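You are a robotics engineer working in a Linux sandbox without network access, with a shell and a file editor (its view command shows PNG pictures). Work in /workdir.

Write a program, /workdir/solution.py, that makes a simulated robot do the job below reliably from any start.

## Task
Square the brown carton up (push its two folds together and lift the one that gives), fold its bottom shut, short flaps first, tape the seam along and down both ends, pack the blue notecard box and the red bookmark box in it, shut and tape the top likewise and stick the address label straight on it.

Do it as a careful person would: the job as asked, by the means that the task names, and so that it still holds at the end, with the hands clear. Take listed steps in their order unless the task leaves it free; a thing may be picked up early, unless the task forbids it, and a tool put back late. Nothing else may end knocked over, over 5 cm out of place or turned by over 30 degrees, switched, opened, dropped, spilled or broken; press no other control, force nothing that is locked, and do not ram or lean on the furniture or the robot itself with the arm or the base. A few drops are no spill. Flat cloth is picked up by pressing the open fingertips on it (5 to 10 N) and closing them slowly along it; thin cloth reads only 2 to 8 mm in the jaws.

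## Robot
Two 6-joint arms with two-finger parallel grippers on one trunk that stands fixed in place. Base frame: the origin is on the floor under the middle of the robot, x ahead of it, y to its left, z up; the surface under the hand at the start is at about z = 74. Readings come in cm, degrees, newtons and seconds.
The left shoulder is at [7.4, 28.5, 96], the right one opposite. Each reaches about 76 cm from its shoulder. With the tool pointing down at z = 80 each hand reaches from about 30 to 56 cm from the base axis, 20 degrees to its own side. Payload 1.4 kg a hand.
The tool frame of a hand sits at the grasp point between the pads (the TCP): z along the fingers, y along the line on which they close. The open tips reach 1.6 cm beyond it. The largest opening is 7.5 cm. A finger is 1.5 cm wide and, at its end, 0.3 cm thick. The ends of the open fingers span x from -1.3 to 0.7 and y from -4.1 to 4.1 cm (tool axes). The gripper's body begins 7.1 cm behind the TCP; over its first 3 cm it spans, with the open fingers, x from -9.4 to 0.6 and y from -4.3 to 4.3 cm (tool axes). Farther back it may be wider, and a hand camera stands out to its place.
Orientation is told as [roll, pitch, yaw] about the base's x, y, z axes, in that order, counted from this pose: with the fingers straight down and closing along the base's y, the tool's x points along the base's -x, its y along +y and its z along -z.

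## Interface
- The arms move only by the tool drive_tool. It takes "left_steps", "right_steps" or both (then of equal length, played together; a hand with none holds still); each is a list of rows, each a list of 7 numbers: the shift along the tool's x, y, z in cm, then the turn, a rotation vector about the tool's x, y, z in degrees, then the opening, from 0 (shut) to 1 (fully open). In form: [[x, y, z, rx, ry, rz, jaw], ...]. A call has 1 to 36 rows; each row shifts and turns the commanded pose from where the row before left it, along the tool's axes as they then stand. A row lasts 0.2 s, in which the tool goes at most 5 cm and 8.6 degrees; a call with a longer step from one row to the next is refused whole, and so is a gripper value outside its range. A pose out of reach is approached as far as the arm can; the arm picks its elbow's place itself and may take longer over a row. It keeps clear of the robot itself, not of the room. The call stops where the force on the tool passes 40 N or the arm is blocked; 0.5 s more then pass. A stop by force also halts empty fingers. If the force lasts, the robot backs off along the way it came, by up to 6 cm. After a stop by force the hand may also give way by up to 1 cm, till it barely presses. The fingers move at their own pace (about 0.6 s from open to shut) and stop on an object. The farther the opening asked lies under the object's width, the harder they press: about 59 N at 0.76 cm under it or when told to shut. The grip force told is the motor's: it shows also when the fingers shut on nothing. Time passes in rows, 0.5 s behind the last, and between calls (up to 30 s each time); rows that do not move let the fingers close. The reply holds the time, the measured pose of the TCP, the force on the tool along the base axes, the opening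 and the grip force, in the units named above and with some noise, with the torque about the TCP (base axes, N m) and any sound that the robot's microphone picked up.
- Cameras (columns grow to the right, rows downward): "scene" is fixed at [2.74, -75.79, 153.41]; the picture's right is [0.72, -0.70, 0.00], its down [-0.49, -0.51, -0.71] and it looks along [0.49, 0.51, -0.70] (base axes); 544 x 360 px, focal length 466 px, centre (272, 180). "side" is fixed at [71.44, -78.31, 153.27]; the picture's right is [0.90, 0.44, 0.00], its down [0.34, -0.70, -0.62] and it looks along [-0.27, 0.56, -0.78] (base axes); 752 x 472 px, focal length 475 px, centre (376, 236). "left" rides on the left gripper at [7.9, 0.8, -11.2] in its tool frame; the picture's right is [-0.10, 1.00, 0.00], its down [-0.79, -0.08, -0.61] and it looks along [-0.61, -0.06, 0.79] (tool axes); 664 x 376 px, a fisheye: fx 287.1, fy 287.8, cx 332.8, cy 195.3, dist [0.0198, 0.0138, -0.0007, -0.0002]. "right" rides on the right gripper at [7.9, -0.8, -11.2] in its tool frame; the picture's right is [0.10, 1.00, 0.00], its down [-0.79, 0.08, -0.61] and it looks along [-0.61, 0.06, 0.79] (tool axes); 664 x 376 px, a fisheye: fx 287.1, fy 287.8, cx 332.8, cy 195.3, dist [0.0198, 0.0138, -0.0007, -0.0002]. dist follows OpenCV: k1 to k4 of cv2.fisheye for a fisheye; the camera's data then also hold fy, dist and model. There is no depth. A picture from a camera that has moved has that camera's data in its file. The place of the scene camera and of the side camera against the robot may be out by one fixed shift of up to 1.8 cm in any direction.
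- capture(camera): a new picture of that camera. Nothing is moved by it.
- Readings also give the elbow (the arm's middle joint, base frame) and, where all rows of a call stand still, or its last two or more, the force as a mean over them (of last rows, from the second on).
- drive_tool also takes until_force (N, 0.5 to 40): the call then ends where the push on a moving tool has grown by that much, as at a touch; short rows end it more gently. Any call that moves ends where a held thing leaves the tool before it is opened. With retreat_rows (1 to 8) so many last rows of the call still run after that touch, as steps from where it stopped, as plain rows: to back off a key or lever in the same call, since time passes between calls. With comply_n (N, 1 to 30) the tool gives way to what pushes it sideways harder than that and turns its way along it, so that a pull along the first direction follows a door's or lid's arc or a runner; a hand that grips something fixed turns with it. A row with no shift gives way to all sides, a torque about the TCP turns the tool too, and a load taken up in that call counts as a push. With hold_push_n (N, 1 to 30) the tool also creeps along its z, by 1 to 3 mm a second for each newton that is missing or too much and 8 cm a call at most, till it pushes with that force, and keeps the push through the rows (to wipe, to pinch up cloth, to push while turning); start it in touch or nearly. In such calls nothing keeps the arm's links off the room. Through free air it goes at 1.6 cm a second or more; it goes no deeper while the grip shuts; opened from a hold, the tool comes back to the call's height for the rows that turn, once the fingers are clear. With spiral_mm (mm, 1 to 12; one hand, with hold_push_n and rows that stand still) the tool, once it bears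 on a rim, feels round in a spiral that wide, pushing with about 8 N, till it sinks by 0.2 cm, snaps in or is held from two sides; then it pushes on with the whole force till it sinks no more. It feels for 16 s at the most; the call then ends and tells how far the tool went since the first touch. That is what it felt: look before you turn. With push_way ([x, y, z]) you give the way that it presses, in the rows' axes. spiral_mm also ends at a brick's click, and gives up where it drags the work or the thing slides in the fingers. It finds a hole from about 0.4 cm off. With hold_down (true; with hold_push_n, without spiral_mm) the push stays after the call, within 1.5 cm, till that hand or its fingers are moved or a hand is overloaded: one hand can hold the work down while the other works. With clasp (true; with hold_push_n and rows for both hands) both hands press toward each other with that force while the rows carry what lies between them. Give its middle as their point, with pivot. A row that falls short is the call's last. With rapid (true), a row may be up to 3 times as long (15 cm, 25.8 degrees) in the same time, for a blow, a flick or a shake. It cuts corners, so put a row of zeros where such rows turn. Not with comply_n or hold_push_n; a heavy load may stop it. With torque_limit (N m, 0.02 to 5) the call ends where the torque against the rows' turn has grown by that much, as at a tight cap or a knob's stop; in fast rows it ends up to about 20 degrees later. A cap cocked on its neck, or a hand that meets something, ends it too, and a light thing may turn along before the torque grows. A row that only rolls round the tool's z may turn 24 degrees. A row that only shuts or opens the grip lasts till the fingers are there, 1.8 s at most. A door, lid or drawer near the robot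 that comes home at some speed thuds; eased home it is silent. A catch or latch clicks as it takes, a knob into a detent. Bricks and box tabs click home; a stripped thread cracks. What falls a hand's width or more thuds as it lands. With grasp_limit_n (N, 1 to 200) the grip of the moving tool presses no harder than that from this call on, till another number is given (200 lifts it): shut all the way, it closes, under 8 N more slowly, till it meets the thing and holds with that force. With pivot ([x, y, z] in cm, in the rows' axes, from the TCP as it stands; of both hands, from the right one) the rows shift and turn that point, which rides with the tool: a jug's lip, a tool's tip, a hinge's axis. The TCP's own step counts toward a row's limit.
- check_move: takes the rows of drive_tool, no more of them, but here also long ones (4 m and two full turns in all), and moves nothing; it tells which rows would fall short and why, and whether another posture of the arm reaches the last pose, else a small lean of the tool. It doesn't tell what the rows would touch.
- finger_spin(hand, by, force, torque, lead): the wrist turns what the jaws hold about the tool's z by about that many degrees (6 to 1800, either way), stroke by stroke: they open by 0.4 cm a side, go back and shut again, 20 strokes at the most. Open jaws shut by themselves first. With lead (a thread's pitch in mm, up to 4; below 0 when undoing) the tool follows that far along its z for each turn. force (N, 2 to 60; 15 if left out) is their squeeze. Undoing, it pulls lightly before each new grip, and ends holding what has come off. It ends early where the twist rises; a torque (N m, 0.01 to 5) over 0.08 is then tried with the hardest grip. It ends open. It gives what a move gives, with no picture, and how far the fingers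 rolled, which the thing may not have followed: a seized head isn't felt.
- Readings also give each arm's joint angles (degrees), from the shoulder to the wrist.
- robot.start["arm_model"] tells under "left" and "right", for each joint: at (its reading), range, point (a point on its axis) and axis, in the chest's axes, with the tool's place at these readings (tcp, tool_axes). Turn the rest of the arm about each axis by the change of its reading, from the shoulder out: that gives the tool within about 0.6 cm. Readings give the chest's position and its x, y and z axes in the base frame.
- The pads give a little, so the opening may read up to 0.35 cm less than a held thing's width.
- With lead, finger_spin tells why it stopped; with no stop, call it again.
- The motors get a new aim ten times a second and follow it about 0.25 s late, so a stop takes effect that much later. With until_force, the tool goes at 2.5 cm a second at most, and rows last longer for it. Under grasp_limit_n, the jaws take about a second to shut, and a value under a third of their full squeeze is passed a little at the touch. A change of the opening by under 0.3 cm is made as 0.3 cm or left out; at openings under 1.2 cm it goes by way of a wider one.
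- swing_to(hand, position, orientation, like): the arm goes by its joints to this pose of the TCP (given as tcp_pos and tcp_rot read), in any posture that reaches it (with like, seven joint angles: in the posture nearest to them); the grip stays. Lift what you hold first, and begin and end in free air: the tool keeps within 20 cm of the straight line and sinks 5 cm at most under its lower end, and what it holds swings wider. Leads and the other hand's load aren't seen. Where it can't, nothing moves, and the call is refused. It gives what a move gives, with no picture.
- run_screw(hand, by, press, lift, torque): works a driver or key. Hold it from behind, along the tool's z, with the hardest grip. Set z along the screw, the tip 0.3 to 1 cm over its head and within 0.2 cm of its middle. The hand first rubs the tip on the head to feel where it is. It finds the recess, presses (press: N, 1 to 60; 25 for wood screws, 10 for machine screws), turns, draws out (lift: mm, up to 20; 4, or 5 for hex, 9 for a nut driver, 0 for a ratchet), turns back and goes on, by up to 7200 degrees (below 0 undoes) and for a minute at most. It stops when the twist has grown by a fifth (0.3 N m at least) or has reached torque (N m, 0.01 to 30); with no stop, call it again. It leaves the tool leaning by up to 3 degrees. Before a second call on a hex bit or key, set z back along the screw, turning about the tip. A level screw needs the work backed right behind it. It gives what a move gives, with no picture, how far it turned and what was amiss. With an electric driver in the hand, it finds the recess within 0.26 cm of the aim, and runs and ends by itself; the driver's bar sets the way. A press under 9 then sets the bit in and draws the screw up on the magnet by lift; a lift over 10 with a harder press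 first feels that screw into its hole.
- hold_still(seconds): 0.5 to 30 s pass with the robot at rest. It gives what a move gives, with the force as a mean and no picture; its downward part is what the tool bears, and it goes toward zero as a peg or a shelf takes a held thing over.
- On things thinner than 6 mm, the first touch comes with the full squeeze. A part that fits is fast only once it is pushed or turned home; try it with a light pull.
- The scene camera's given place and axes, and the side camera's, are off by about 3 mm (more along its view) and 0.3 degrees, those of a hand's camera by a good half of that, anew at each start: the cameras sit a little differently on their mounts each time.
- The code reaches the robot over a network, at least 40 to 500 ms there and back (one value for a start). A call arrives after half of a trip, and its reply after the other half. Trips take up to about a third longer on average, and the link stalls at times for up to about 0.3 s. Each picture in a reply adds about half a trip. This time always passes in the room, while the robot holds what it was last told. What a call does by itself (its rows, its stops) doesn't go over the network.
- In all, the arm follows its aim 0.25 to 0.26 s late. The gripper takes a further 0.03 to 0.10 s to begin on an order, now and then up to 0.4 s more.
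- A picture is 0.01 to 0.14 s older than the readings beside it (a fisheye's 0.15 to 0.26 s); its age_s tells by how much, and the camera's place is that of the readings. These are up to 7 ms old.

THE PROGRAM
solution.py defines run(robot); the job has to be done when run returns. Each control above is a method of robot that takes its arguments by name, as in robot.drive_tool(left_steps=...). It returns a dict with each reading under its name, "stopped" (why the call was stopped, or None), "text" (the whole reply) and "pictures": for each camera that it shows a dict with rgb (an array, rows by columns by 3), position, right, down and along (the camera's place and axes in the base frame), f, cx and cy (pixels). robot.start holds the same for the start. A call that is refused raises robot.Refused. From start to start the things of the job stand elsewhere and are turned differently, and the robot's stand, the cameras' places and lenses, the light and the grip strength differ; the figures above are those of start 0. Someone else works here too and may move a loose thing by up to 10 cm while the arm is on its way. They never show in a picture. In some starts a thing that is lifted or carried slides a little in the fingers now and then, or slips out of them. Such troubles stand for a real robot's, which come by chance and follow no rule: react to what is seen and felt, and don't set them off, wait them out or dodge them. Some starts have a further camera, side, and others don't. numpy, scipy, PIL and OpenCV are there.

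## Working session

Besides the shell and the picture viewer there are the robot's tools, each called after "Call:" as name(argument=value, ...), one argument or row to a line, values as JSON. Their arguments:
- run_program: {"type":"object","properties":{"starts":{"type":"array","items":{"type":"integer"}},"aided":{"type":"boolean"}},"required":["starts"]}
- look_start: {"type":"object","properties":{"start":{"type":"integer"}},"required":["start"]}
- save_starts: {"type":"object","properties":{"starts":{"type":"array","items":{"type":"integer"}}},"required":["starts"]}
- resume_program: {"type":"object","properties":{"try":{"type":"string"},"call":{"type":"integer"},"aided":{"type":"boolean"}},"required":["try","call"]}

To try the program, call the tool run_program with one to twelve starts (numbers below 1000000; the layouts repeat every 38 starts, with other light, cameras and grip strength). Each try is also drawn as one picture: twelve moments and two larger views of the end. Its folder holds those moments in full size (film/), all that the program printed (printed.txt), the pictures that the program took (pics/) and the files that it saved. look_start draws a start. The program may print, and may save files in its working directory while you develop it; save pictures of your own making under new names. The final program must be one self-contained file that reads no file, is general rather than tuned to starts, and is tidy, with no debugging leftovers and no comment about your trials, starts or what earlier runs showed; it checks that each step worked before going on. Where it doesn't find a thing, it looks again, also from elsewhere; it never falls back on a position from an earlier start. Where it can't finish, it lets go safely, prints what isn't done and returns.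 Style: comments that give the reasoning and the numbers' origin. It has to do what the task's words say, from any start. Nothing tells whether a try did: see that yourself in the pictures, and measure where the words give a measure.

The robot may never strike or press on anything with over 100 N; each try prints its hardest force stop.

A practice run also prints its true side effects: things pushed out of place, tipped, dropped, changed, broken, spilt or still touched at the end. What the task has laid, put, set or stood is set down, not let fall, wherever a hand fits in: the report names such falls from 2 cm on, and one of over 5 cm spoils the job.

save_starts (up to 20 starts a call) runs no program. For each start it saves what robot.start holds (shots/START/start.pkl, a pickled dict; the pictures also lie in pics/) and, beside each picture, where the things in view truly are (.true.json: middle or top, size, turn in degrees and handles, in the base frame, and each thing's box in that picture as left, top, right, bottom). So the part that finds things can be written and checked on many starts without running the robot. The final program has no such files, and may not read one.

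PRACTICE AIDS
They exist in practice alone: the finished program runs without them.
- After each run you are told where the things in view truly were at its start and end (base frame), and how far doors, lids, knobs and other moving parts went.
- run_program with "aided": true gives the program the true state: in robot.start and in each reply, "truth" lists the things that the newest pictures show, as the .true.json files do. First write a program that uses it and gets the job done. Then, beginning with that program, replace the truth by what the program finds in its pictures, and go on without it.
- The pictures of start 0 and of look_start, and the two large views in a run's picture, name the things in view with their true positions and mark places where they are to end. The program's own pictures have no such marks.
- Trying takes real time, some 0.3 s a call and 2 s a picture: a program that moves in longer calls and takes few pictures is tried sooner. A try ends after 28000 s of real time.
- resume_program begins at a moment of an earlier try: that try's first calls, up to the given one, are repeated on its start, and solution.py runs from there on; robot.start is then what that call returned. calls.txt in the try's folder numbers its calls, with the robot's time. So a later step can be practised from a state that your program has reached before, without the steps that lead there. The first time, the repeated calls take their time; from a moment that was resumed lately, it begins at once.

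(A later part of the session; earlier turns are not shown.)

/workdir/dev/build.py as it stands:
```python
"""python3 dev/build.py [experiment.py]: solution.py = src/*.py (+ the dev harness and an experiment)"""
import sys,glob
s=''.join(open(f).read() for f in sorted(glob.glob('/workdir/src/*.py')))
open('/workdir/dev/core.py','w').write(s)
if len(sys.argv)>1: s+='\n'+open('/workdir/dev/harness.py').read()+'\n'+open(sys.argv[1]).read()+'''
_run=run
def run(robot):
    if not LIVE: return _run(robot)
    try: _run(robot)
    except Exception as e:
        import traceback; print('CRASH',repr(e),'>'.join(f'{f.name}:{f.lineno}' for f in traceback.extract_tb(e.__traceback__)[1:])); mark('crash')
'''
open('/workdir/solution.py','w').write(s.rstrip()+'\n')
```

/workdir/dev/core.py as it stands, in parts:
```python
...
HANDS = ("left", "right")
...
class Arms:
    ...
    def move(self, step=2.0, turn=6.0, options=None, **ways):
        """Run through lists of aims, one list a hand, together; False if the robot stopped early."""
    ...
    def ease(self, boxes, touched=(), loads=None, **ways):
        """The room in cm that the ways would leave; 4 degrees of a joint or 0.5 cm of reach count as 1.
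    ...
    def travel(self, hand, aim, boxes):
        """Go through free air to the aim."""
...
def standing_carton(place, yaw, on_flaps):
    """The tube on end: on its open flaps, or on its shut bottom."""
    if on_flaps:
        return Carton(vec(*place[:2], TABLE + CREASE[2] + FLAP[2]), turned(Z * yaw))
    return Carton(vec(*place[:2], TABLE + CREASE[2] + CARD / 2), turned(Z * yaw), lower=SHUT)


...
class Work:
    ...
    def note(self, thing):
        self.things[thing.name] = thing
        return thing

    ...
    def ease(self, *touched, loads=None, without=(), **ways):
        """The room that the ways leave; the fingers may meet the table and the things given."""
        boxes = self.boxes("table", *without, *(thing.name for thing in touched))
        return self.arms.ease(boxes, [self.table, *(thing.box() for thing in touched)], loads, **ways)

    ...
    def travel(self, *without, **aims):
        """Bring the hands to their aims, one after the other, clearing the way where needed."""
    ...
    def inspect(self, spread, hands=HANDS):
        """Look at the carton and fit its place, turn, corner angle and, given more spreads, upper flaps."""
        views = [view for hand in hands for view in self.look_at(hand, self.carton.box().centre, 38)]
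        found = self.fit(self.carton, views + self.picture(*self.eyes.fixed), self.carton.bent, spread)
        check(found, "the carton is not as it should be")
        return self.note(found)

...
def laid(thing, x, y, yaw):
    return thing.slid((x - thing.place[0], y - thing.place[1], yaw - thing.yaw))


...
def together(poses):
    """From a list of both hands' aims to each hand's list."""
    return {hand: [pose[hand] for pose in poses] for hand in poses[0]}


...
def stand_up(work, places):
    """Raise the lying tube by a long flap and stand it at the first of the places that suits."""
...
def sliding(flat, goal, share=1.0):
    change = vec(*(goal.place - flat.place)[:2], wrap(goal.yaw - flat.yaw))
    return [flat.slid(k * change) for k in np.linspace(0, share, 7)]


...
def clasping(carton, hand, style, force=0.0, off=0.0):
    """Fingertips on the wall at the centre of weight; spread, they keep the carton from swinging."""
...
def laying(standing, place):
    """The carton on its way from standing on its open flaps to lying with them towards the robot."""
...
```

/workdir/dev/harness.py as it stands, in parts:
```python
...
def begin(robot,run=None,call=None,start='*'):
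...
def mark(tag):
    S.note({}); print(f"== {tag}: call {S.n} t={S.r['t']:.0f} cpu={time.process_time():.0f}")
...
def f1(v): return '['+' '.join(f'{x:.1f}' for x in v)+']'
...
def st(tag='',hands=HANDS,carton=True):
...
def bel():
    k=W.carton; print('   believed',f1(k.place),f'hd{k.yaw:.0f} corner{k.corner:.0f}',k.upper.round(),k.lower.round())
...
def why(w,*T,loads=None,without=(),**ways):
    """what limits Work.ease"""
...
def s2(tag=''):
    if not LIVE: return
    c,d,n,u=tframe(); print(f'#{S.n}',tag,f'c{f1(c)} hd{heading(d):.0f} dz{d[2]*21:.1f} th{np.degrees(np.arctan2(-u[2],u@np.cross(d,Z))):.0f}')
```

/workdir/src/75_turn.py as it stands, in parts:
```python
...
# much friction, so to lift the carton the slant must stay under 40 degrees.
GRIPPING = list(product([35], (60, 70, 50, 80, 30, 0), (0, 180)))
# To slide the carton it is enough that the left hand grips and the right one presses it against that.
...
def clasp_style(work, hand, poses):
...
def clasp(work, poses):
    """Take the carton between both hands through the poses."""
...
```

```bash
cd /workdir; cat src/70_tape.py dev/harness.py; cat x/e.py
```

```text
# ---------------------------------------------------------------- taping

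# In the gun's frame: the roller that presses the tape on.
ROLLER, ROLLER_RADIUS = vec(14.25, -5.15, 0), 1.1
# From the carton's middle to the roller's, when it runs on an end wall.
ON_WALL = (LENGTH + CARD) / 2 + ROLLER_RADIUS


def gun_on(carton, along, up, lean):
    """The gun with its roller so far along and above the seam's middle, its handle leaning ahead."""
    d = level(carton.yaw)
    nose, back = -Z * cos(lean) - d * sin(lean), Z * sin(lean) - d * cos(lean)
    turn = np.c_[nose, back, np.cross(nose, back)]
    return replace(GUN, place=top_of(carton) + along * d + up * Z - turn @ ROLLER, turn=turn)


def rolling(carton, grip, steps):
    """Aims for steps of: along, up, lean, push along, push down."""
    return [grip.aim(gun_on(carton, along, up, lean), 0, ahead * level(carton.yaw) - down * Z, ROLLER)
            for along, up, lean, ahead, down in steps]


AT_THE_WALL = (-ON_WALL, -5, -35)
UP_THE_WALL = ((*AT_THE_WALL, 4, 0), (-ON_WALL, -2.2, -30, 4, 0))
ONTO_THE_TOP = ((-ON_WALL, -1.5, -25, 2, 0), (-ON_WALL, 1.3, -15, 0, -1), (-9.6, 1.3, -5, 0, 0), (-9.6, 1.1, 0, 0, 7),
                (-4, 1.1, 10, 1, 7))
ALONG_THE_TOP = ((2, 1.1, 25, 1, 8), (8, 1.1, 42, 1, 8), (9.4, 1.1, 46, 0, 7))
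DOWN_THE_WALL = ((9.4, 1.1, 48, 0, 1), (12.2, 1.1, 48, 0.5, 0), (12.2, -1.2, 48, 0, 0.5), (ON_WALL, -1.2, 48, -5, 0.5),
                 (ON_WALL, -3.5, 48, -5, 1.5), (ON_WALL, -5.5, 48, -5, 1.5))
CUTTING = ((ON_WALL, -5.5, 40, -5, 0), (ON_WALL, -5.5, 32, -5, 0), (13.5, -5.5, 25, -3, 0), (16, -4, 25, 0, 0))
TAPE_RUN = ((-16, -5, -35, 0, 0),) + UP_THE_WALL + ONTO_THE_TOP + ALONG_THE_TOP + DOWN_THE_WALL + CUTTING


def steadying(carton, hold, force=0.0):
    """The shut left fingers on the far flap, clear of the tape, against the gun's push on the last wall."""
    along, towards, tilt, roll = hold
    return tips_at(top_of(carton) + carton.turn @ vec(along, -5.3, 0.1), pointing(towards, tilt, roll), 0, -force * Z)


HOLDS = list(product((2, -2, 5), (-90, -105), (72, 60), (-45, 0, -80)))
ACROSS_SEAM = (180, 50)


def hold_for(work, carton):
    """The best way for the left hand to steady the carton while the gun passes, and the room left."""
    way = rolling(carton, TAPING, ALONG_THE_TOP + DOWN_THE_WALL + CUTTING)
    return roomiest(HOLDS, lambda hold: work.ease(replace(carton, upper=SHUT), without=[GUN.name], right=way,
                                                  loads={"right": TAPING.load(GUN)}, left=steadying(carton, hold)), 3.5)


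def roll_on(work, grip, steps, holding):
    """Take the gun through the steps while the left hand takes up its push. Returns what was heard."""
    arms, d = work.arms, level(work.carton.yaw)
    arms.heard = ""
    # One call a step: the arms then catch up with their aims, and the roller cuts no corners.
    for aim in rolling(work.carton, grip, steps):
        arms.move(step=1, turn=4, right=aim, left=replace(holding, force=holding.force - 0.5 * (aim.force @ d) * d))
    return arms.heard


def follow_wall(work, grip):
    """The push may have slid the carton along; the roller shows where its wall now is."""
    carton, gun = work.carton, grip.held(GUN, work.arms.measured("right"))
    d = level(carton.yaw)
    work.note(replace(carton, place=carton.place + ((gun.place + gun.turn @ ROLLER - carton.place) @ d + ON_WALL) * d))


def lay_tape(work, grip):
    """Lay one strip from end wall to end wall. Tape that sticks and unwinds is heard to rip."""
    arms, hold = work.arms, hold_for(work, work.carton)[0]
    open_on, pressing = on_both_longs(work.carton, ACROSS_SEAM, 4, 35, 0), shutting(work.carton, ACROSS_SEAM, 4)
    work.travel(GUN.name, left=open_on.shifted(5 * Z))
    arms.move(step=1, left=[open_on, *pressing])
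    work.note(replace(work.carton, upper=SHUT))
    for push in (5, 7):
        heard = roll_on(work, grip, [(*AT_THE_WALL, force, 0) for force in (1, push)], pressing[-1])
        follow_wall(work, grip)
        if "rip" in heard:
            break
    heard += roll_on(work, grip, UP_THE_WALL, pressing[-1])
    follow_wall(work, grip)
    stuck = ["rip" in heard]
    heard = roll_on(work, grip, ONTO_THE_TOP, pressing[-1])
    # From here on the tape holds the flaps down, and the left hand makes way for the gun.
    arms.move(left=[replace(pressing[-1], force=np.zeros(3)), pressing[-1].backed(6)])
    beside, steady = steadying(work.carton, hold), steadying(work.carton, hold, 13)
    work.travel(GUN.name, left=beside.shifted(4 * Z))
    arms.move(step=1, left=[beside, steady])
    for steps in (ALONG_THE_TOP, DOWN_THE_WALL):
        heard += roll_on(work, grip, steps, steady)
        stuck += ["rip" in arms.heard and "snap" not in heard]
    cut = "snap" in roll_on(work, grip, CUTTING, steady)
    if not cut:
        # A free length of 10 cm tears off at the blade.
        roll_on(work, grip, [(15, 7, 25, 0, 0)], steady)
    arms.move(left=[beside, beside.shifted(5 * Z)])
    work.rest("left")
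    return all(stuck)


def tape_seam(work):
    arms = work.arms
    grip = pick(work, "right", GUN.name, lambda gun: TAPING)
    parked = work.things[GUN.name]
    arms.move(step=1, right=grip.aim(parked).shifted(4 * Z))
    work.travel(GUN.name, right=rolling(work.carton, grip, TAPE_RUN)[0])
    taped = lay_tape(work, seated(work, "right", GUN, grip))
    work.travel(GUN.name, right=grip.aim(parked).shifted(5 * Z))
    put(work, "right", parked, seated(work, "right", GUN, grip))
    check(taped, "the tape has not stuck from end to end")
# ================= dev harness (never part of the final program) =================
import sys,os,glob,pickle,copy,dataclasses,time
sys.path.insert(0,'/workdir/dev')
import lib
np.set_printoptions(precision=2,suppress=True,linewidth=170)
LIVE=os.getcwd().startswith('/workdir/runs')
def freeze(o):
    if dataclasses.is_dataclass(o) or isinstance(o,View): return ('__dc__',type(o).__name__,freeze(vars(o)))
    if isinstance(o,dict): return {k:freeze(v) for k,v in o.items()}
    if isinstance(o,(list,tuple)): return type(o)(freeze(v) for v in o)
    return o
def thaw(o):
    if isinstance(o,tuple) and len(o)==3 and isinstance(o[0],str) and o[0]=='__dc__':
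        c=globals()[o[1]]; x=c.__new__(c); x.__dict__.update(thaw(o[2])); return x
    if isinstance(o,dict): return {k:thaw(v) for k,v in o.items()}
    if isinstance(o,(list,tuple)): return type(o)(thaw(v) for v in o)
    return o
def state(w):
    cut=lambda o,*k:{n:v for n,v in vars(o).items() if n not in k}
    return freeze((cut(w,'robot','arms','eyes'),cut(w.arms,'robot','reply','random'),cut(w.eyes,'robot','arms')))
class Spy:
    def __init__(s,robot):
        s.robot=robot; s.start=robot.start; s.Refused=robot.Refused; s.T={}; s.work=None; s.r=robot.start; s.n=0; s.off=np.zeros(3); s.note(robot.start)
    def note(s,r):
        for t in r.get('truth',[]) or []: s.T[t['name']]=t
        if 't' in r: s.r=r
        if LIVE and s.work:
            with open('states.pkl','ab') as f: pickle.dump((s.n,{k:v for k,v in s.r.items() if k not in('pictures','text','truth')},s.T,s.off,state(s.work)),f)
        if r.get('stopped'): print(f'   #{s.n} STOP',r['stopped'])
        if LIVE and r.get('heard'): print(f'   #{s.n} HEARD',r['heard'])
        for k in r:
            if 'reach' in k or 'short' in k: print(f'   #{s.n} SHORT',k,r[k])
        return r
    def __getattr__(s,n):
        def call(**kw): r=getattr(s.robot,n)(**kw); s.n+=1; return s.note(r)
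        return call
def states(run,start='*'):
    o={}
    with open(glob.glob(f'/workdir/runs/{run:03d}_start{start}')[0]+'/states.pkl','rb') as f:
        while True:
            try: x=pickle.load(f); o[x[0]]=x
            except EOFError: return o
def begin(robot,run=None,call=None,start='*'):
    global S,ARMS,W
    if LIVE: sys.stdout=open('log.txt','w',buffering=1)
    S=Spy(robot)
    if run is None: W=Work(S)
    else:
        S.n,r,T,S.off,stt=states(run,start)[call]; S.T={**T,**S.T}
        if not LIVE: robot.resume(r,thaw(stt)[1]['command']); S.start=S.r=robot.start
        W=Work.__new__(Work); W.robot=S; W.arms=Arms(S); W.eyes=Eyes.__new__(Eyes); W.eyes.robot,W.eyes.arms=S,W.arms
        for o,d in zip((W,W.arms,W.eyes),thaw(stt)): o.__dict__.update(d)
    S.work=W; ARMS=W.arms
    take=W.eyes.take
    def keep(c):
        v=take(c)
        if LIVE and W.table is not None:
            os.makedirs('views',exist_ok=True); d={k:x for k,x in vars(v).items() if k!='rgb'}; d['hidden']=np.packbits(v.hidden); d['rgb']=cv2.imencode('.png',v.rgb)[1]
            pickle.dump(d,open(f'views/{S.n:04d}_{c}.pkl','wb'))
        return v
    Eyes.take_=getattr(Eyes,'take_',Eyes.take); take=lambda c:Eyes.take_(W.eyes,c); Eyes.take=lambda s,c:keep(c)
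    return W
def mark(tag):
    S.note({}); print(f"== {tag}: call {S.n} t={S.r['t']:.0f} cpu={time.process_time():.0f}")
def cap(*cs):
    if not LIVE: return
    return [W.eyes.take(c) for c in cs if c in HANDS or c in W.eyes.fixed]
def f1(v): return '['+' '.join(f'{x:.1f}' for x in v)+']'
NAMES={'tape gun':'red tape gun','label':'address label'}
def offset():
    S.off=np.mean([W.things[n].place-S.T[NAMES.get(n,n)]['centre'] for n in(GUN.name,GOODS[0].name,GOODS[1].name) if NAMES.get(n,n) in S.T] or [np.zeros(3)],axis=0)*(1,1,0); print('offset',f1(S.off))
def tr(n):
    t=S.T.get(NAMES.get(n,n)); k=W.things[n]
    if t: print('  ',n,'believed',f1(k.place),f'{k.yaw:.0f}','true',f1(vec(t['centre'])+S.off),t.get('yaw'),'tilt',t.get('tilt'))
def tframe():
    """truth: centre, long axis d (right->left wall), n (front->back), u (bottom->top)"""
    g=lambda n:vec(S.T['brown carton '+n]['centre'])+S.off
    L,R=g('left wall'),g('right wall'); c=(L+R)/2
    return c,unit(L-R),unit(g('back wall')-c),-unit(S.T['brown carton back wall']['axis'])
def ang(n): return S.T['brown carton '+n]['now']
def st(tag='',hands=HANDS,carton=True):
    o=f'#{S.n} {tag}'
    if carton and 'brown carton right wall' in S.T and 'brown carton left wall' in S.T and 'brown carton back wall' in S.T:
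        c,d,n,u=tframe(); g=lambda n:f"{S.T.get('brown carton '+n,{}).get('now',np.nan):.0f}"
        o+=f" c{f1(c)} hd{heading(d):.0f} dz{d[2]:.2f} th{np.degrees(np.arctan2(-u[2],u@np.cross(d,Z))):.0f} sh{g('left wall')} B:"+','.join(g(w+' bottom flap') for w in('left','right','front','back'))+' T:'+','.join(g(w+' top flap') for w in('left','right','front','back'))
    for h in([hands] if isinstance(hands,str) else hands):
        m=ARMS.measured(h)
        o+=f" {h[0].upper()} e{f1(m.tip-ARMS.aim[h].tip)} F{f1(push(h))} w{S.r[h+'_grip_width']:.1f}"
    print(o)
def bel():
    k=W.carton; print('   believed',f1(k.place),f'hd{k.yaw:.0f} corner{k.corner:.0f}',k.upper.round(),k.lower.round())
def push(h):
    """force that the tool exerts at its tip, from how far the joints trail the command"""
    m,c=ARMS.reading(h),ARMS.command[h]; q=joints_for(BELIEVED[h],m.place,m.turn); P=Posture(BELIEVED[h],q)
    tau=(joints_for(BELIEVED[h],c.place,c.turn)-q)*STIFFNESS
    J=vec([P.torques(e,m.place+m.turn@ARMS.aim[h].contact) for e in np.eye(3)]).T; w=1/vec(100,100,100,30,30,30)
    return np.linalg.lstsq(J*w[:,None],tau*w,rcond=None)[0]
def trace(hands=HANDS):
    """log the state after every call of Arms.move"""
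    Arms.move_=getattr(Arms,'move_',Arms.move)
    def move(s,*a,**k):
        r=Arms.move_(s,*a,**k)
        if hands and sys._getframe(1).f_code.co_name!='travel': st(sys._getframe(1).f_code.co_name[:8],[h for h in hands if h in k])
        return r
    Arms.move=move
def tapes(): print('  ',[{k:v for k,v in t.items() if k!='box'} for n,t in S.T.items() if 'tape' in n and n!='red tape gun'])
def why(w,*T,loads=None,without=(),**ways):
    """what limits Work.ease"""
    a=w.arms; o=[]; B=[]; touched=[t.name for t in T]+list(without)
    names=['trunk','mast','wallx','wally']+[n for n in w.things if n not in touched]; boxes=list(TRUNK)+w.boxes('table',*touched)
    near=[('table',w.table)]+[(t.name,t.box()) for t in T]
    for h,way in ways.items():
        way=way if isinstance(way,list) else [way]; q=vec([a.joints(h,x) for x in way]); s=np.minimum(q-LOWEST,HIGHEST-q); i,j=np.unravel_index(s.argmin(),s.shape); o.append((s.min()/4,f'{h[0]}J{j+1}={q[i,j]:.0f}@{i}'))
        c,r=a.balls(h,q,max(x.jaw or 0 for x in way),(loads or {}).get(h)); B.append((c,r))
        for n,b in zip(names,boxes):
            g=b.distance(c)-r
            if n in('trunk','mast'): g[:,:2]=99
            i,j=np.unravel_index(g.argmin(),g.shape); o.append((g.min(),f'{h[0]}b{j}-{n[:7]}@{i}'))
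        for n,b in near:
            g=b.distance(c[:,:ABOVE_FINGERS])-r[:ABOVE_FINGERS]+2; i,j=np.unravel_index(g.argmin(),g.shape); o.append((g.min(),f'{h[0]}b{j}~{n[:7]}@{i}'))
    if len(B)==2: g=gap_between(*B); o.append((g.min(),f'twin@{g.argmin()}'))
    return ' '.join(f'{t}:{v:.1f}' for v,t in sorted(o)[:2])
def gun():
    """true roller against the true carton: along, across, up, lean"""
    t=S.T.get('red tape gun')
    if not LIVE or not t or 'brown carton right wall' not in S.T: return
    k=TAPING.held(GUN,ARMS.measured('right')); c,d,n,u=tframe(); d=d*np.sign(d@level(W.carton.yaw)); F=np.c_[d,np.cross(Z,d),Z]; r=k.place+k.turn@ROLLER
    print('      roller',f1((r-c-4.97*Z)@F),f'lean{np.degrees(np.arctan2(-k.turn[:,0]@d,-k.turn[2,0])):.0f}','gun true-believed',f1((vec(t['centre'])+S.off-k.place)@F))
def s2(tag=''):
    if not LIVE: return
    c,d,n,u=tframe(); print(f'#{S.n}',tag,f'c{f1(c)} hd{heading(d):.0f} dz{d[2]*21:.1f} th{np.degrees(np.arctan2(-u[2],u@np.cross(d,Z))):.0f}')
def run(robot):
    w=begin(robot,73,268,5); c0=c=w.carton; A=w.arms
    for s,a,roll,jaw,F,dn,du in((35,60,0,.7,8,0,0),(35,60,0,0,8,0,0),(35,60,0,0,8,4.5,0),(35,60,0,0,8,-4.5,0),(35,60,0,0,8,0,-2),(35,60,0,0,8,0,3.5),(35,60,0,0,16,4.5,0),(35,60,0,.13,8,4.5,0),
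             (25,50,0,0,8,4.5,0),(15,50,0,0,8,4.5,0),(45,60,0,0,8,4.5,0),
             (45,50,90,0,8,0,0),(45,50,90,0,8,4.5,0),(35,50,90,0,8,4.5,0),(25,50,90,0,8,4.5,0),(55,60,90,0,8,4.5,0),(40,50,45,0,8,4.5,0)):
        if LIVE:
            p,d,n,u=tframe(); c=w.note(laid(c0,p[0],p[1],heading(d)))
        def b(F=0,off=0,down=0):
            o={}
            for h in HANDS:
                k=clasping(c,h,(s,a,180-roll if h=='left' else -roll),F,off); o[h]=tips_at(k.tip+dn*c.turn[:,1]+(du+.5-down)*Z,k.turn,jaw,k.force)
            return o
        e=w.ease(without=['carton'],**b(0,1.5))
        if e<0: print('>skip',s,a,roll,dn,du,why(w,without=['carton'],**b(0,1.5))); continue
        A.move(**b(0,2.5)) if 'last' in locals() and abs(last-roll)<1 else w.travel(**b(0,2.5)); last=roll
        A.move(step=1,**together([b(f) for f in(0,F)])); o=''
        for down in(0,1,2.5):
            if down: A.move(step=.5,**b(F,0,down))
            o+=' |'+''.join(f' {push(h)[2]:.1f}({ARMS.measured(h).tip[2]-A.aim[h].tip[2]:.1f})' for h in HANDS)
        print((s,a,roll,jaw,F,dn,du),o,f'hd{c.yaw:.0f}')
        A.move(step=1,**b(F)); A.move(step=1,**b(0,2.5))
```

```bash
cd /workdir; cat > x/e.py <<'E'
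def run(robot):
    w=begin(robot,73,268,5); c0=w.carton
    for slant in (20,25,30):
      for spot in ((38,-12,90),(38,-6,90),(42,-12,90),(42,-6,90),(45.5,-13.7,90),(35,-8,90),(38,-12,80),(42,-12,80)):
        s=laid(c0,*spot); way=laying(s,s.place); o=''
        for h in HANDS:
            best=[]
            for a in (0,20,30,40,50,60,70,80,90,100,110):
              for r in (0,180):
                st_=(slant,a,r)
                ws=[replace(clasping(p,h,st_),jaw=.7) for p in way]
                best.append((w.ease(without=['carton'],**{h:ws}),a,r,ws))
            b=max(best,key=lambda x:x[0]); o+=f' | {b[0]:.1f} a{b[1]} r{b[2]} '+why(w,without=['carton'],**{h:b[3]})
        print(slant,spot,o)
E
python3 dev/build.py x/e.py; python3 dev/mock.py 5 2>&1 | tail -30; ./lg 75 | tail -20
```

```text
5 ok 0c 0r 0p 2s
--- 075_start5
> [((35, 50, 180), (2.8924378823886663)), ((45, 60, 270), (2.8349710691267163))]
   believed [40.7 -10 86.2] hd85 corner93 [90 90 90 90] [0 0 0 0]
#257  c[40.1 -10 86.1] hd88 dz0.0
> [((35, 60, 180), (3.7659814245100525)), ((35, 60, 0), (2.297385386364482))]
   believed [40.1 -10.1 81.4] hd88 corner90 [90 90 90 90] [0 0 0 0]
#272  c[40.2 -10.1 86.1] hd91 dz0.0
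CRASH Failed('the carton is not as it should be') run:2105>inspect:1119>check:972
== crash: call 281 t=640
```

```bash
cd /workdir; python3 dev/mock.py 5 -v 2>&1 | tail -30; cat dev/mock.py | head -80
```

```text
20 (38, -12, 90)  | 4.0 a50 r180 lJ5=-72@7:4.0 lb17~table@8:5.0 | 1.5 a70 r0 rJ5=82@1:1.5 rb10~table@8:2.2
20 (38, -6, 90)  | 1.6 a50 r180 lb17-red boo@8:1.6 lJ5=-74@7:3.4 | 3.2 a70 r180 rJ6=-105@3:3.2 rb9-trunk@0:4.0
20 (42, -12, 90)  | 2.5 a50 r180 lb23-label f@8:2.5 lb17-red boo@8:2.7 | 1.2 a70 r0 rJ4=83@7:1.2 rb10-tape gu@8:1.9
20 (42, -6, 90)  | 0.7 a40 r180 lb21-label@8:0.7 lb10-label f@8:0.8 | 3.4 a70 r180 rJ5=74@0:3.4 rb17~table@8:4.5
20 (45.5, -13.7, 90)  | 0.9 a60 r180 lb17-label@0:0.9 lb17-red boo@8:1.2 | -1.4 a80 r0 rb10-tape gu@8:-1.4 rJ4=87@7:0.3
20 (35, -8, 90)  | 2.8 a40 r180 lJ5=-77@7:2.8 lb10-label@8:3.5 | 2.0 a60 r0 rb10~table@8:2.0 rJ5=79@0:2.2
20 (38, -12, 80)  | 2.2 a50 r180 lb17-red boo@8:2.2 lb10-label@8:2.9 | 2.2 a60 r0 rb10~table@8:2.2 rJ5=78@0:2.4
20 (42, -12, 80)  | 0.4 a50 r180 lb17-label@0:0.4 lb17-red boo@8:0.5 | 3.2 a70 r180 rJ6=-105@3:3.2 rb9-trunk@0:3.8
25 (38, -12, 90)  | 4.5 a50 r180 lJ5=-70@7:4.5 lb17-red boo@8:5.0 | 1.9 a70 r0 rJ5=80@0:1.9 rb10-tape gu@8:3.6
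25 (38, -6, 90)  | 2.0 a50 r180 lb17-red boo@8:2.0 lb10-label@8:4.0 | 3.6 a60 r0 rb19~table@8:3.6 rJ5=72@0:3.9
25 (42, -12, 90)  | 2.5 a60 r180 lb17-red boo@8:2.5 lb23-label f@8:3.3 | 1.6 a70 r0 rb10-tape gu@8:1.6 rJ4=80@7:2.0
25 (42, -6, 90)  | 1.4 a60 r180 lb17-red boo@8:1.4 lb23-label@8:2.3 | 3.8 a70 r0 rJ5=73@0:3.8 rb19~table@8:3.8
25 (45.5, -13.7, 90)  | 1.9 a50 r180 lb23-label f@8:1.9 lb17-red boo@8:2.0 | -1.0 a90 r0 rb10-tape gu@8:-1.0 rJ5=84@0:0.9
25 (35, -8, 90)  | 3.5 a50 r180 lJ3=161@0:3.5 lb17-red boo@8:4.5 | 3.1 a60 r0 rJ5=75@0:3.1 rb19~table@8:3.6
25 (38, -12, 80)  | 2.5 a50 r180 lb17-red boo@8:2.5 lb10-label f@8:3.3 | 3.5 a60 r0 rJ5=74@0:3.5 rb19~table@8:3.6
25 (42, -12, 80)  | 1.4 a60 r180 lb17-red boo@8:1.4 lb17-label@0:1.8 | 3.6 a60 r0 rb19~table@8:3.6 rb10-tape gu@8:3.8
30 (38, -12, 90)  | 5.1 a50 r180 lb17-red boo@8:5.1 lJ5=-67@7:5.3 | 2.7 a70 r0 rJ5=77@0:2.7 rb10-tape gu@8:3.8
30 (38, -6, 90)  | 2.8 a50 r180 lb17-red boo@8:2.8 lJ3=158@0:4.4 | 4.8 a70 r0 rJ5=69@0:4.8 rb19~table@8:4.9
30 (42, -12, 90)  | 3.2 a60 r180 lb17-red boo@8:3.2 lb23-label f@8:3.6 | 2.5 a80 r0 rb10-tape gu@8:2.5 rJ5=78@0:2.5
30 (42, -6, 90)  | 2.5 a60 r180 lb23-label@8:2.5 lb17-red boo@8:2.6 | 4.9 a70 r0 rb19~table@8:4.9 rJ5=68@0:5.1
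30 (45.5, -13.7, 90)  | 2.4 a50 r180 lb17-label@8:2.4 lb23-label f@8:2.4 | 0.0 a90 r0 rJ4=-88@0:0.0 rb10-tape gu@8:0.6
30 (35, -8, 90)  | 3.4 a50 r180 lJ3=161@0:3.4 lb17-red boo@8:4.6 | 4.2 a60 r0 rJ5=71@0:4.2 rb19~table@8:4.6
30 (38, -12, 80)  | 3.1 a50 r180 lb17-red boo@8:3.1 lJ4=76@7:3.1 | 4.6 a60 r0 rb19~table@8:4.6 rJ5=69@0:4.6
30 (42, -12, 80)  | 1.6 a60 r180 lb17-label@8:1.6 lb17-red boo@8:2.7 | 4.3 a70 r0 rb10-tape gu@8:4.3 rJ5=69@0:4.9
5 ok 0c 0r 0p 2s
"""dry run of solution.py without physics: python3 dev/mock.py LAYOUT... [-v]   (a resumed experiment ignores LAYOUT)"""
import sys,runpy,pickle,os,io,contextlib,traceback,time; sys.path.insert(0,'/workdir/dev')
import numpy as np, lib
from scipy.spatial.transform import Rotation as Ro
class Refused(Exception): pass
class Mock:
    Refused=Refused
    def __init__(s,n):
        s.start=pickle.load(open(f'/workdir/shots/{n}/start.pkl','rb')); s.r=dict(s.start); s.n=s.rows=s.pics=0
        s.cmd={h:(np.array(s.r[h+'_tcp_pos']),lib.rpy2R(s.r[h+'_tcp_rot'])) for h in('left','right')}
    def resume(s,r,command):
        s.start={**s.start,**r}; s.r=dict(s.start); s.cmd={h:(a.place,a.turn) for h,a in command.items()}
    def rep(s):
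        s.n+=1; s.r=dict(s.r); s.r['t']+=1
        for h,(p,R) in s.cmd.items(): s.r[h+'_tcp_pos']=list(p); s.r[h+'_tcp_rot']=list(lib.R2rpy(R))
        s.r['stopped']=None; s.r['heard']='rip'; return s.r
    def drive_tool(s,left_steps=None,right_steps=None,**kw):
        s.rows+=len(left_steps or right_steps)
        assert not(left_steps and right_steps) or len(left_steps)==len(right_steps)
        for h,rows in(('left',left_steps),('right',right_steps)):
            if rows is None: continue
            assert 1<=len(rows)<=36
            p,R=s.cmd[h]
            for r in rows:
                r=np.array(r); assert np.linalg.norm(r[:3])<=5 and np.linalg.norm(r[3:6])<=8.6 and 0<=r[6]<=1,r
                p=p+R@r[:3]; R=R@Ro.from_rotvec(r[3:6],degrees=True).as_matrix()
            s.r[h+'_grip_width']=7.5*r[6]; s.cmd[h]=(p,R)
        return s.rep()
    def hold_still(s,seconds): return s.rep()
os.makedirs('/tmp/mock',exist_ok=True); os.chdir('/tmp/mock')
args=[a for a in sys.argv[1:] if a!='-v']
for n in(range(38) if args==['all'] else map(int,args or ['0'])):
    G={'__name__':'sol'}; sys.modules['sol']=type(sys)('sol'); exec(compile(open('/workdir/solution.py').read(),'/workdir/solution.py','exec'),G); g=type('g',(),G); m=Mock(n); W=G['Work']
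    def survey(w):
        L=pickle.load(open('/workdir/dev/layouts.pkl','rb'))[n]; laid=G['laid']
        lo,hi=np.array((L['edge'],-78,64.)),np.array((95.7,max(L['gun'][1]+94,L['blue'][1]+8,L['red'][1]+8),74)); w.table=G['Box']((lo+hi)/2,np.eye(3),(hi-lo)/2)
        w.note(G['leaflet_at'](laid(G['LEAFLET_FOOT'],*L['leaf'])))
        for t,k in((G['GUN'],'gun'),(G['GOODS'][0],'blue'),(G['GOODS'][1],'red'),(G['LABEL'],'label')): w.note(laid(t,*L[k]))
        w.note(G['feeder_under'](w.things['label'])); w.note(G['lying_carton'](L['carton'][:2],L['carton'][2],G['FLAT'])); w.rest('left','right')
    def picture(s,*c): m.pics+=len(c); return []
    G['survey']=survey; W.picture=picture; W.fit=lambda s,t,*a,**k:t; check=G['check']; choose=G['choose']; notes=[]
    G['check']=lambda ok,why: check(ok,why) if 'no room' in why else None
    def spy(what,c,rate,*a,**k):
        t=time.time(); r=choose(what,c,rate,*a,**k); e=rate(r)
        if e<min(1.5,k.get('ample',9)) or time.time()-t>5: notes.append(f'{what}={e:.1f}/{time.time()-t:.0f}s')
        return r
    G['choose']=spy; G['MOCK']=True; t=time.time(); out=io.StringIO(); res='ok'
    with contextlib.redirect_stdout(sys.stdout if '-v' in sys.argv else out):
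        try: G['run'](m)
        except Exception as e: res=f'{type(e).__name__} {e} @'+'>'.join(f'{f.name}:{f.lineno}' for f in traceback.extract_tb(e.__traceback__)[1:] if 'solution' in f.filename)
    say=[l for l in out.getvalue().splitlines() if l.startswith(('Not done','Trying','>'))]
    print(n,res,f'{m.n}c {m.rows}r {m.pics}p {time.time()-t:.0f}s',*notes,*say)
```

```bash
cd /workdir; sed -i 's/GRIPPING = list(product(\[35\], (60, 70, 50, 80, 30, 0), (0, 180)))/GRIPPING = list(product([25], (60, 70, 50, 80, 30, 0), (0, 180)))/' src/75_turn.py
cat > x/e.py <<'E'
def run(robot):
    w=begin(robot,73,268,5); A=w.arms; s2()
    g=laid(w.carton,39,-9,90); clasp(w,sliding(w.carton,g)); s2('slid'); c=w.inspect((2,2,4,2)); bel(); s2(); mark('slid')
    poses=laying(c,c.place); styles={h:clasp_style(w,h,poses)[0] for h in HANDS}; print(styles)
    both=lambda k,*how:{h:clasping(k,h,styles[h],*how) for h in HANDS}
    w.travel(**both(poses[0],0,2.5))
    A.move(step=1,**together([both(poses[0],f) for f in(0,8)])); st('on')
    for p in poses[1:]:
        A.move(step=1,turn=3,**both(p,8)); st(f1(p.place))
    A.move(step=1,**together([both(poses[-1]),both(poses[-1],0,2.5)])); w.note(poses[-1]); s2('down')
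    w.inspect((2,2,4,2)); bel(); s2(); mark('lying')
    stand_up(w,[standing_carton((38,-6),100,False)]); s2(); w.inspect((2,2,4,2)); bel(); s2(); mark('upright')
E
python3 dev/build.py x/e.py; python3 dev/mock.py 5 -v 2>&1 | tail -5
```

```text
   believed [39.0 -9.0 81.4] hd90 corner90 [90. 90. 90. 90.] [0. 0. 0. 0.]
== lying: call 290 t=618 cpu=4
   believed [38.0 -6.0 79.0] hd100 corner90 [0. 0. 0. 0.] [90. 90. 90. 90.]
== upright: call 301 t=630 cpu=4
5 ok 33c 419r 12p 4s
```

Call:
resume_program(
  try="073_start5",
  call=268,
  aided=true,
)

```text
start 5: the program ran to its end; ended at 688 s after 37 calls; force stops 0; side effects: none; picture: runs/077_start5/film.png
truly, at the start (base frame, cm): brown carton middle [44.4, -9.5, 74.2], turned -79.0 degrees; blue notecard box middle [39.5, 9.6, 75.6], turned -91.0 degrees; brown carton inside top [40.3, -10.3, 81.6], turned -79.0 degrees; red bookmark box middle [42.5, 21.4, 75.3], turned -135.0 degrees; address label middle [55.1, 14.3, 81.5], turned -114.0 degrees; brown carton left bottom flap middle [35.8, -7.9, 74.8], turned to 0.0 degrees (shut 90.0, open 0.0); brown carton front bottom flap middle [36.1, -11.2, 74.2], turned to 0.0 degrees (shut 90.0, open 0.0); brown carton left wall middle [43.8, -6.3, 74.8], turned to 2.0 degrees (shut 90.0, open 0.0); brown carton back bottom flap middle [38.9, -25.4, 75.1], turned to 0.0 degrees (shut 90.0, open 0.0); brown carton right bottom flap middle [39.9, -28.5, 74.4], turned to -0.0 degrees (shut 90.0, open 0.0); brown carton back wall middle [47.2, -23.7, 75.1], turned to 178.0 degrees (shut 90.0, open 0.0); brown carton left top flap middle [51.7, -4.8, 74.8], turned to 0.0 degrees (shut 90.0, open 0.0); brown carton front top flap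 middle [52.8, -7.9, 74.2], turned to 0.0 degrees (shut 90.0, open 0.0); brown carton right wall middle [47.8, -27.0, 74.4], turned to 2.0 degrees (shut 90.0, open 0.0); brown carton back top flap middle [55.5, -22.1, 75.1], turned to 0.0 degrees (shut 90.0, open 0.0); teal stream sample card middle [50.1, 73.2, 75.7], turned -89.0 degrees
truly, at the end (base frame, cm): brown carton middle [29.2, -9.2, 86.1], turned -87.0 degrees; blue notecard box middle [49.6, 28.0, 75.6], turned -135.0 degrees; brown carton inside top [36.6, -8.8, 90.4], turned -87.0 degrees; red bookmark box middle [42.5, 21.4, 75.3], turned -135.0 degrees; address label middle [55.1, 14.3, 81.5], turned -114.0 degrees; brown carton left bottom flap middle [36.2, -2.2, 90.6], turned to 89.9 degrees (shut 90.0, open 0.0); brown carton front bottom flap middle [32.9, -9.0, 90.9], turned to 90.2 degrees (shut 90.0, open 0.0); brown carton right bottom flap middle [37.1, -16.1, 90.6], turned to 89.9 degrees (shut 90.0, open 0.0); brown carton left wall middle [36.1, 1.5, 86.1], turned to 87.3 degrees (shut 90.0, open 0.0); brown carton back bottom flap middle [40.4, -9.3, 90.9], turned to 90.2 degrees (shut 90.0, open 0.0); brown carton right wall middle [37.2, -19.8, 86.1], turned to 87.3 degrees (shut 90.0, open 0.0); brown carton back wall middle [44.1, -9.1, 86.1], turned to 92.7 degrees (shut 90.0, open 0.0); brown carton left top flap middle [36.1, 1.4, 78.0], turned to 2.0 degrees (shut 90.0, open 0.0); brown carton front top flap middle [29.3, -9.2, 77.6], turned to 1.2 degrees (shut 90.0, open 0.0); brown carton right top flap middle [37.1, -19.8, 78.0], turned to 0.0 degrees (shut 90.0, open 0.0); brown carton back top flap middle [44.0, -9.1, 77.6], turned to 1.3 degrees (shut 90.0, open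 0.0)
truly, parts that move: brown carton left bottom flap turns from 90 (shut) to 0 (open) degrees: 0 at the start, 0 to 90 on the way, 89.9 at the end; brown carton front bottom flap turns from 90 (shut) to 0 (open) degrees: 0 at the start, 0 to 90.3 on the way, 90.2 at the end; brown carton left wall turns from 90 (shut) to 0 (open) degrees: 2 at the start, 2 to 87.4 on the way, 87.3 at the end; brown carton back bottom flap turns from 90 (shut) to 0 (open) degrees: 0 at the start, 0 to 90.3 on the way, 90.2 at the end; brown carton right bottom flap turns from 90 (shut) to 0 (open) degrees: -0 at the start, -0 to 90 on the way, 89.9 at the end; brown carton back wall turns from 90 (shut) to 0 (open) degrees: 178 at the start, 92.6 to 178 on the way, 92.7 at the end; brown carton left top flap turns from 90 (shut) to 0 (open) degrees: 0 at the start, 0 to 2 on the way, 2 at the end; brown carton front top flap turns from 90 (shut) to 0 (open) degrees: 0 at the start, 0 to 1.6 on the way, 1.2 at the end
```

```bash
cd /workdir; ./lg 77 | tail -30
```

```text
--- 077_start5
#268  c[45.6 -14.1 86.1] hd92 dz0.0
#274 slid c[39.2 -9.1 86.1] hd90 dz0.0
   believed [39.2 -9.2 86.2] hd90 corner92 [90 90 90 90] [0 0 0 0]
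#283  c[39.2 -9.1 86.1] hd90 dz0.0
== slid: call 283 t=639
{'left': (25, 50, 180), 'right': (25, 70, 0)}
#287 on c[39.3 -9.2 86.2] hd91 sh87 T:2,0,1,1 L e[-0.2 0 0.2] F[1.7 -9.9 -1.1] w5.2 R e[0.4 0.1 0.1] F[-3.0 5.6 -1.7] w5.3
#288 [39.2 -9.2 87.7] c[39.1 -9.1 87.2] hd91 dz01 th91 sh87 T:2,0,1,1 L e[-0.4 0.1 -0.4] F[1.4 -9.4 -0.4] w5.2 R e[0.1 0.2 -0.2] F[-2.0 5.7 -0.4] w5.3
#289 [39.2 -9.2 89.2] c[38.8 -9.2 88.5] hd92 th105 sh87 T:2,0,1,1 L e[0 0 -0.1] F[-0.3 -7.7 0.5] w5.2 R e[0.2 0.1 -0.5] F[-2.8 5.3 0.8] w5.3
#290 [39.2 -9.2 89.8] c[36.3 -9.2 86.2] hd93 dz0.01 sh87 T:2,0,2,1 L e[-0.2 -0.1 0] F[0.4 -8.3 -0.3] w5.2 R e[0.2 0.1 0] F[-2.9 5.6 0.5] w5.3
#291 [39.2 -9.2 89.3] c[36.6 -9.3 86.1] hd92 sh87 T:2,0,1,1 L e[-0.1 -0.1 0.3] F[0.4 -8.7 -0.9] w5.2 R e[0.2 0.1 0] F[-1.8 6.4 0.6] w5.3
#292 [39.2 -9.2 88.0] c[36.7 -9.2 86.1] hd93 sh87 T:2,0,1,2 L e[0 -0.1 0.2] F[-0.1 -8.1 -0.5] w5.2 R e[0.3 0.1 0.2] F[-1.9 6.4 0.4] w5.3
#293 [39.2 -9.2 85.8] c[36.7 -9.2 86.1] hd93 sh87 T:2,0,1,1 L e[-0.1 0 0.3] F[0 -8.2 -0.6] w5.2 R e[0.2 0.1 0.1] F[-0.9 7.0 0.2] w5.3
#294 [39.2 -9.2 82.9] c[36.7 -9.2 86.1] hd93 sh87 T:2,0,1,1 L e[0 0 0.3] F[0 -8.3 -0.6] w5.2 R e[0.1 0.1 0.2] F[-0.7 7.2 0] w5.3
#295 [39.2 -9.2 81.4] c[36.7 -9.2 86.2] hd93 sh87 T:2,0,1,1 L e[0.1 -0.1 0.5] F[-0.2 -8.5 -1.0] w5.2 R e[0.2 0.1 0.3] F[-0.6 7.3 -0.4] w5.3
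#296 down c[36.7 -9.2 86.1] hd93 dz0.0
CRASH Failed('the carton is not as it should be') run:2109>inspect:1119>check:972
== crash: call 305 t=687
```

```bash
cd /workdir; cat > x/e.py <<'E'
def tip(w):
    A=w.arms; c=w.carton
    poses=laying(c,c.place); styles={h:clasp_style(w,h,poses)[0] for h in HANDS}; print(styles)
    both=lambda k,*how:{h:clasping(k,h,styles[h],*how) for h in HANDS}
    w.travel(**both(poses[0],0,2.5))
    A.move(step=1,**together([both(poses[0],f) for f in(0,8)])); st('on')
    for p in poses[1:]:
        A.move(step=1,turn=3,**both(p,8)); st(f1(p.place))
    A.move(step=1,**together([both(poses[-1]),both(poses[-1],0,2.5)])); w.note(poses[-1]); s2('down')
def run(robot):
    w=begin(robot,72,262,8); A=w.arms; s2(); bel()
    g=laid(w.carton,39,-9,90); clasp(w,sliding(w.carton,g)); s2('slid'); c=w.inspect((2,2,4,2)); bel(); s2(); mark('slid')
    tip(w)
    w.inspect((2,2,4,2)); bel(); s2(); mark('lying')
    stand_up(w,[standing_carton((38,-6),100,False)]); s2(); w.inspect((2,2,4,2)); bel(); s2(); mark('upright')
E
python3 dev/build.py x/e.py; python3 dev/mock.py 8 -v 2>&1 | tail -1
```

```text
8 ok 33c 426r 12p 2s look=0.8/0s
```

Call:
resume_program(
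  try="072_start8",
  call=262,
  aided=true,
)

```text
start 8: the program ran to its end; ended at 628 s after 36 calls; force stops 0; side effects: none; picture: runs/078_start8/film.png
truly, at the start (base frame, cm): brown carton middle [41.9, -12.1, 74.2], turned -96.0 degrees; blue notecard box middle [35.6, 11.3, 75.6], turned -56.0 degrees; brown carton inside top [37.7, -11.6, 81.6], turned -96.0 degrees; red bookmark box middle [38.7, 27.1, 75.3], turned -160.0 degrees; address label middle [57.9, 4.0, 81.5], turned -74.0 degrees; brown carton front bottom flap middle [33.5, -11.1, 74.2], turned to 0.0 degrees (shut 90.0, open 0.0); brown carton left bottom flap middle [34.2, -7.9, 74.8], turned to 0.0 degrees (shut 90.0, open 0.0); brown carton back bottom flap middle [31.8, -25.5, 75.1], turned to 0.0 degrees (shut 90.0, open 0.0); brown carton left wall middle [42.3, -8.8, 74.8], turned to 2.0 degrees (shut 90.0, open 0.0); brown carton back wall middle [40.3, -26.5, 75.1], turned to 178.0 degrees (shut 90.0, open 0.0); brown carton right bottom flap middle [31.9, -28.8, 74.4], turned to -0.0 degrees (shut 90.0, open 0.0); brown carton right wall middle [39.9, -29.7, 74.4], turned to 2.0 degrees (shut 90.0, open 0.0); brown carton left top flap middle [50.4, -9.7, 74.8], turned to 0.0 degrees (shut 90.0, open 0.0); brown carton front top flap middle [50.4, -13.0, 74.2], turned to 0.0 degrees (shut 90.0, open 0.0); brown carton back top flap middle [48.8, -27.4, 75.1], turned to 0.0 degrees (shut 90.0, open 0.0); brown carton right top flap middle [48.0, -30.6, 74.4], turned to -0.0 degrees (shut 90.0, open 0.0)
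truly, at the end (base frame, cm): brown carton middle [26.0, -8.0, 86.1], turned -96.0 degrees; blue notecard box middle [32.8, 15.7, 75.6], turned 0.0 degrees; brown carton inside top [33.4, -8.8, 90.4], turned -96.0 degrees; red bookmark box middle [38.7, 27.1, 75.3], turned -160.0 degrees; address label middle [57.9, 4.0, 81.5], turned -74.0 degrees; brown carton left bottom flap middle [34.1, -2.0, 90.6], turned to 89.9 degrees (shut 90.0, open 0.0); brown carton right bottom flap middle [32.7, -16.0, 90.6], turned to 89.9 degrees (shut 90.0, open 0.0); brown carton front bottom flap middle [29.7, -8.4, 90.9], turned to 90.2 degrees (shut 90.0, open 0.0); brown carton left wall middle [34.6, 1.6, 86.1], turned to 88.5 degrees (shut 90.0, open 0.0); brown carton back bottom flap middle [37.1, -9.6, 90.9], turned to 90.3 degrees (shut 90.0, open 0.0); brown carton right wall middle [32.3, -19.6, 86.1], turned to 88.5 degrees (shut 90.0, open 0.0); brown carton back wall middle [40.8, -10.0, 86.1], turned to 91.5 degrees (shut 90.0, open 0.0); brown carton left top flap middle [34.6, 1.6, 78.0], turned to 0.6 degrees (shut 90.0, open 0.0); brown carton right top flap middle [32.3, -19.6, 78.0], turned to 0.0 degrees (shut 90.0, open 0.0); brown carton front top flap middle [26.1, -8.0, 77.6], turned to 1.1 degrees (shut 90.0, open 0.0); brown carton back top flap middle [40.7, -10.0, 77.6], turned to 0.8 degrees (shut 90.0, open 0.0)
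truly, parts that move: brown carton front bottom flap turns from 90 (shut) to 0 (open) degrees: 0 at the start, 0 to 90.3 on the way, 90.2 at the end; brown carton left bottom flap turns from 90 (shut) to 0 (open) degrees: 0 at the start, -6.5 to 144.4 on the way, 89.9 at the end; brown carton back bottom flap turns from 90 (shut) to 0 (open) degrees: 0 at the start, -27.1 to 90.3 on the way, 90.3 at the end; brown carton left wall turns from 90 (shut) to 0 (open) degrees: 2 at the start, 2 to 102.8 on the way, 88.5 at the end; brown carton back wall turns from 90 (shut) to 0 (open) degrees: 178 at the start, 77.2 to 178 on the way, 91.5 at the end; brown carton right bottom flap turns from 90 (shut) to 0 (open) degrees: -0 at the start, -0 to 135.8 on the way, 89.9 at the end; brown carton right wall turns from 90 (shut) to 0 (open) degrees: 2 at the start, 2 to 102.8 on the way, 88.5 at the end; brown carton left top flap turns from 90 (shut) to 0 (open) degrees: 0 at the start, 0 to 0.7 on the way, 0.6 at the end
```

```bash
cd /workdir; ./lg 78 | tail -30
```

```text
--- 078_start8
#262  c[40.1 -13.3 86.1] hd126 dz0.0
   believed [40 -13.3 86.2] hd126 corner93 [90 90 90 90] [0 0 0 0]
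#268 slid c[38.8 -9.2 86.1] hd92 dz0.0
   believed [38.7 -9.1 86.2] hd92 corner92 [90 90 90 90] [0 0 0 0]
#277  c[38.8 -9.2 86.1] hd92 dz0.0
== slid: call 277 t=586
{'left': (25, 30, 180), 'right': (25, 80, 0)}
#280 on c[38.5 -9.1 86.1] hd93 sh89 T:1,0,1,0 L e[-0.2 -0.1 0.3] F[2.0 -10.5 -1.8] w5.2 R e[0 0 0.1] F[-0.3 8.2 -0.4] w5.2
#281 [38.7 -9.1 87.7] c[38.4 -9.0 87.2] hd93 th91 sh89 T:1,0,1,0 L e[-0.2 -0.1 -0.1] F[0.5 -8.0 0.1] w5.2 R e[-0.1 0 -0.2] F[0.3 8.7 1.0] w5.2
#282 [38.7 -9.1 89.2] c[38.3 -9.0 88.5] hd93 th105 sh89 T:1,0,1,0 L e[-0.2 0 -0.2] F[0 -7.2 0.9] w5.2 R e[-0.1 0 -0.4] F[0.5 8.3 1.1] w5.2
#283 [38.7 -9.1 89.8] c[38.2 -9.1 89.1] hd93 th120 sh89 T:1,0,1,0 L e[0 -0.1 0.2] F[0.2 -8.0 -0.2] w5.2 R e[-0.1 -0.1 -0.4] F[0.5 8.8 0.8] w5.2
#284 [38.7 -9.1 89.3] c[32.4 -9.3 87.2] hd94 dz0.11 sh88 T:1,0,1,1 L e[-0.3 -0.5 1.0] F[0.6 -7.4 -1.5] w5.2 R e[-0.1 -0.1 -0.2] F[0.8 9.2 0.2] w5.2
#285 [38.7 -9.1 88.0] c[32.5 -9.3 87.2] hd93 dz0.11 sh88 T:1,0,1,1 L e[-0.2 -0.5 1.2] F[0.5 -7.4 -1.9] w5.2 R e[-0.3 0 -0.5] F[0.4 8.3 0.8] w5.2
#286 [38.7 -9.1 85.8] c[33.0 -9.0 87.0] hd87 dz0.08 sh88 T:1,0,1,1 L e[0.3 -0.5 1.2] F[-0.9 -6.5 -1.6] w5.2 R e[-0.7 0 -0.4] F[1.7 8.6 0.3] w5.2
#287 [38.7 -9.1 82.9] c[33.5 -8.8 86.1] hd84 sh88 T:1,0,1,1 L e[0.7 -0.4 1.9] F[-1.5 -7.4 -2.6] w5.2 R e[-0.7 0.1 -0.2] F[1.7 8.5 -0.4] w5.2
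#288 [38.7 -9.1 81.4] c[33.6 -8.9 86.1] hd84 sh88 T:1,0,1,1 L e[0.8 -0.7 3.3] F[-1.2 -8.0 -5.0] w5.2 R e[-0.8 0 -0.2] F[2.0 9.1 -0.3] w5.2
#289 down c[33.6 -8.9 86.1] hd84 dz0.0
CRASH Failed('the carton is not as it should be') run:2112>inspect:1119>check:972
== crash: call 298 t=628
```

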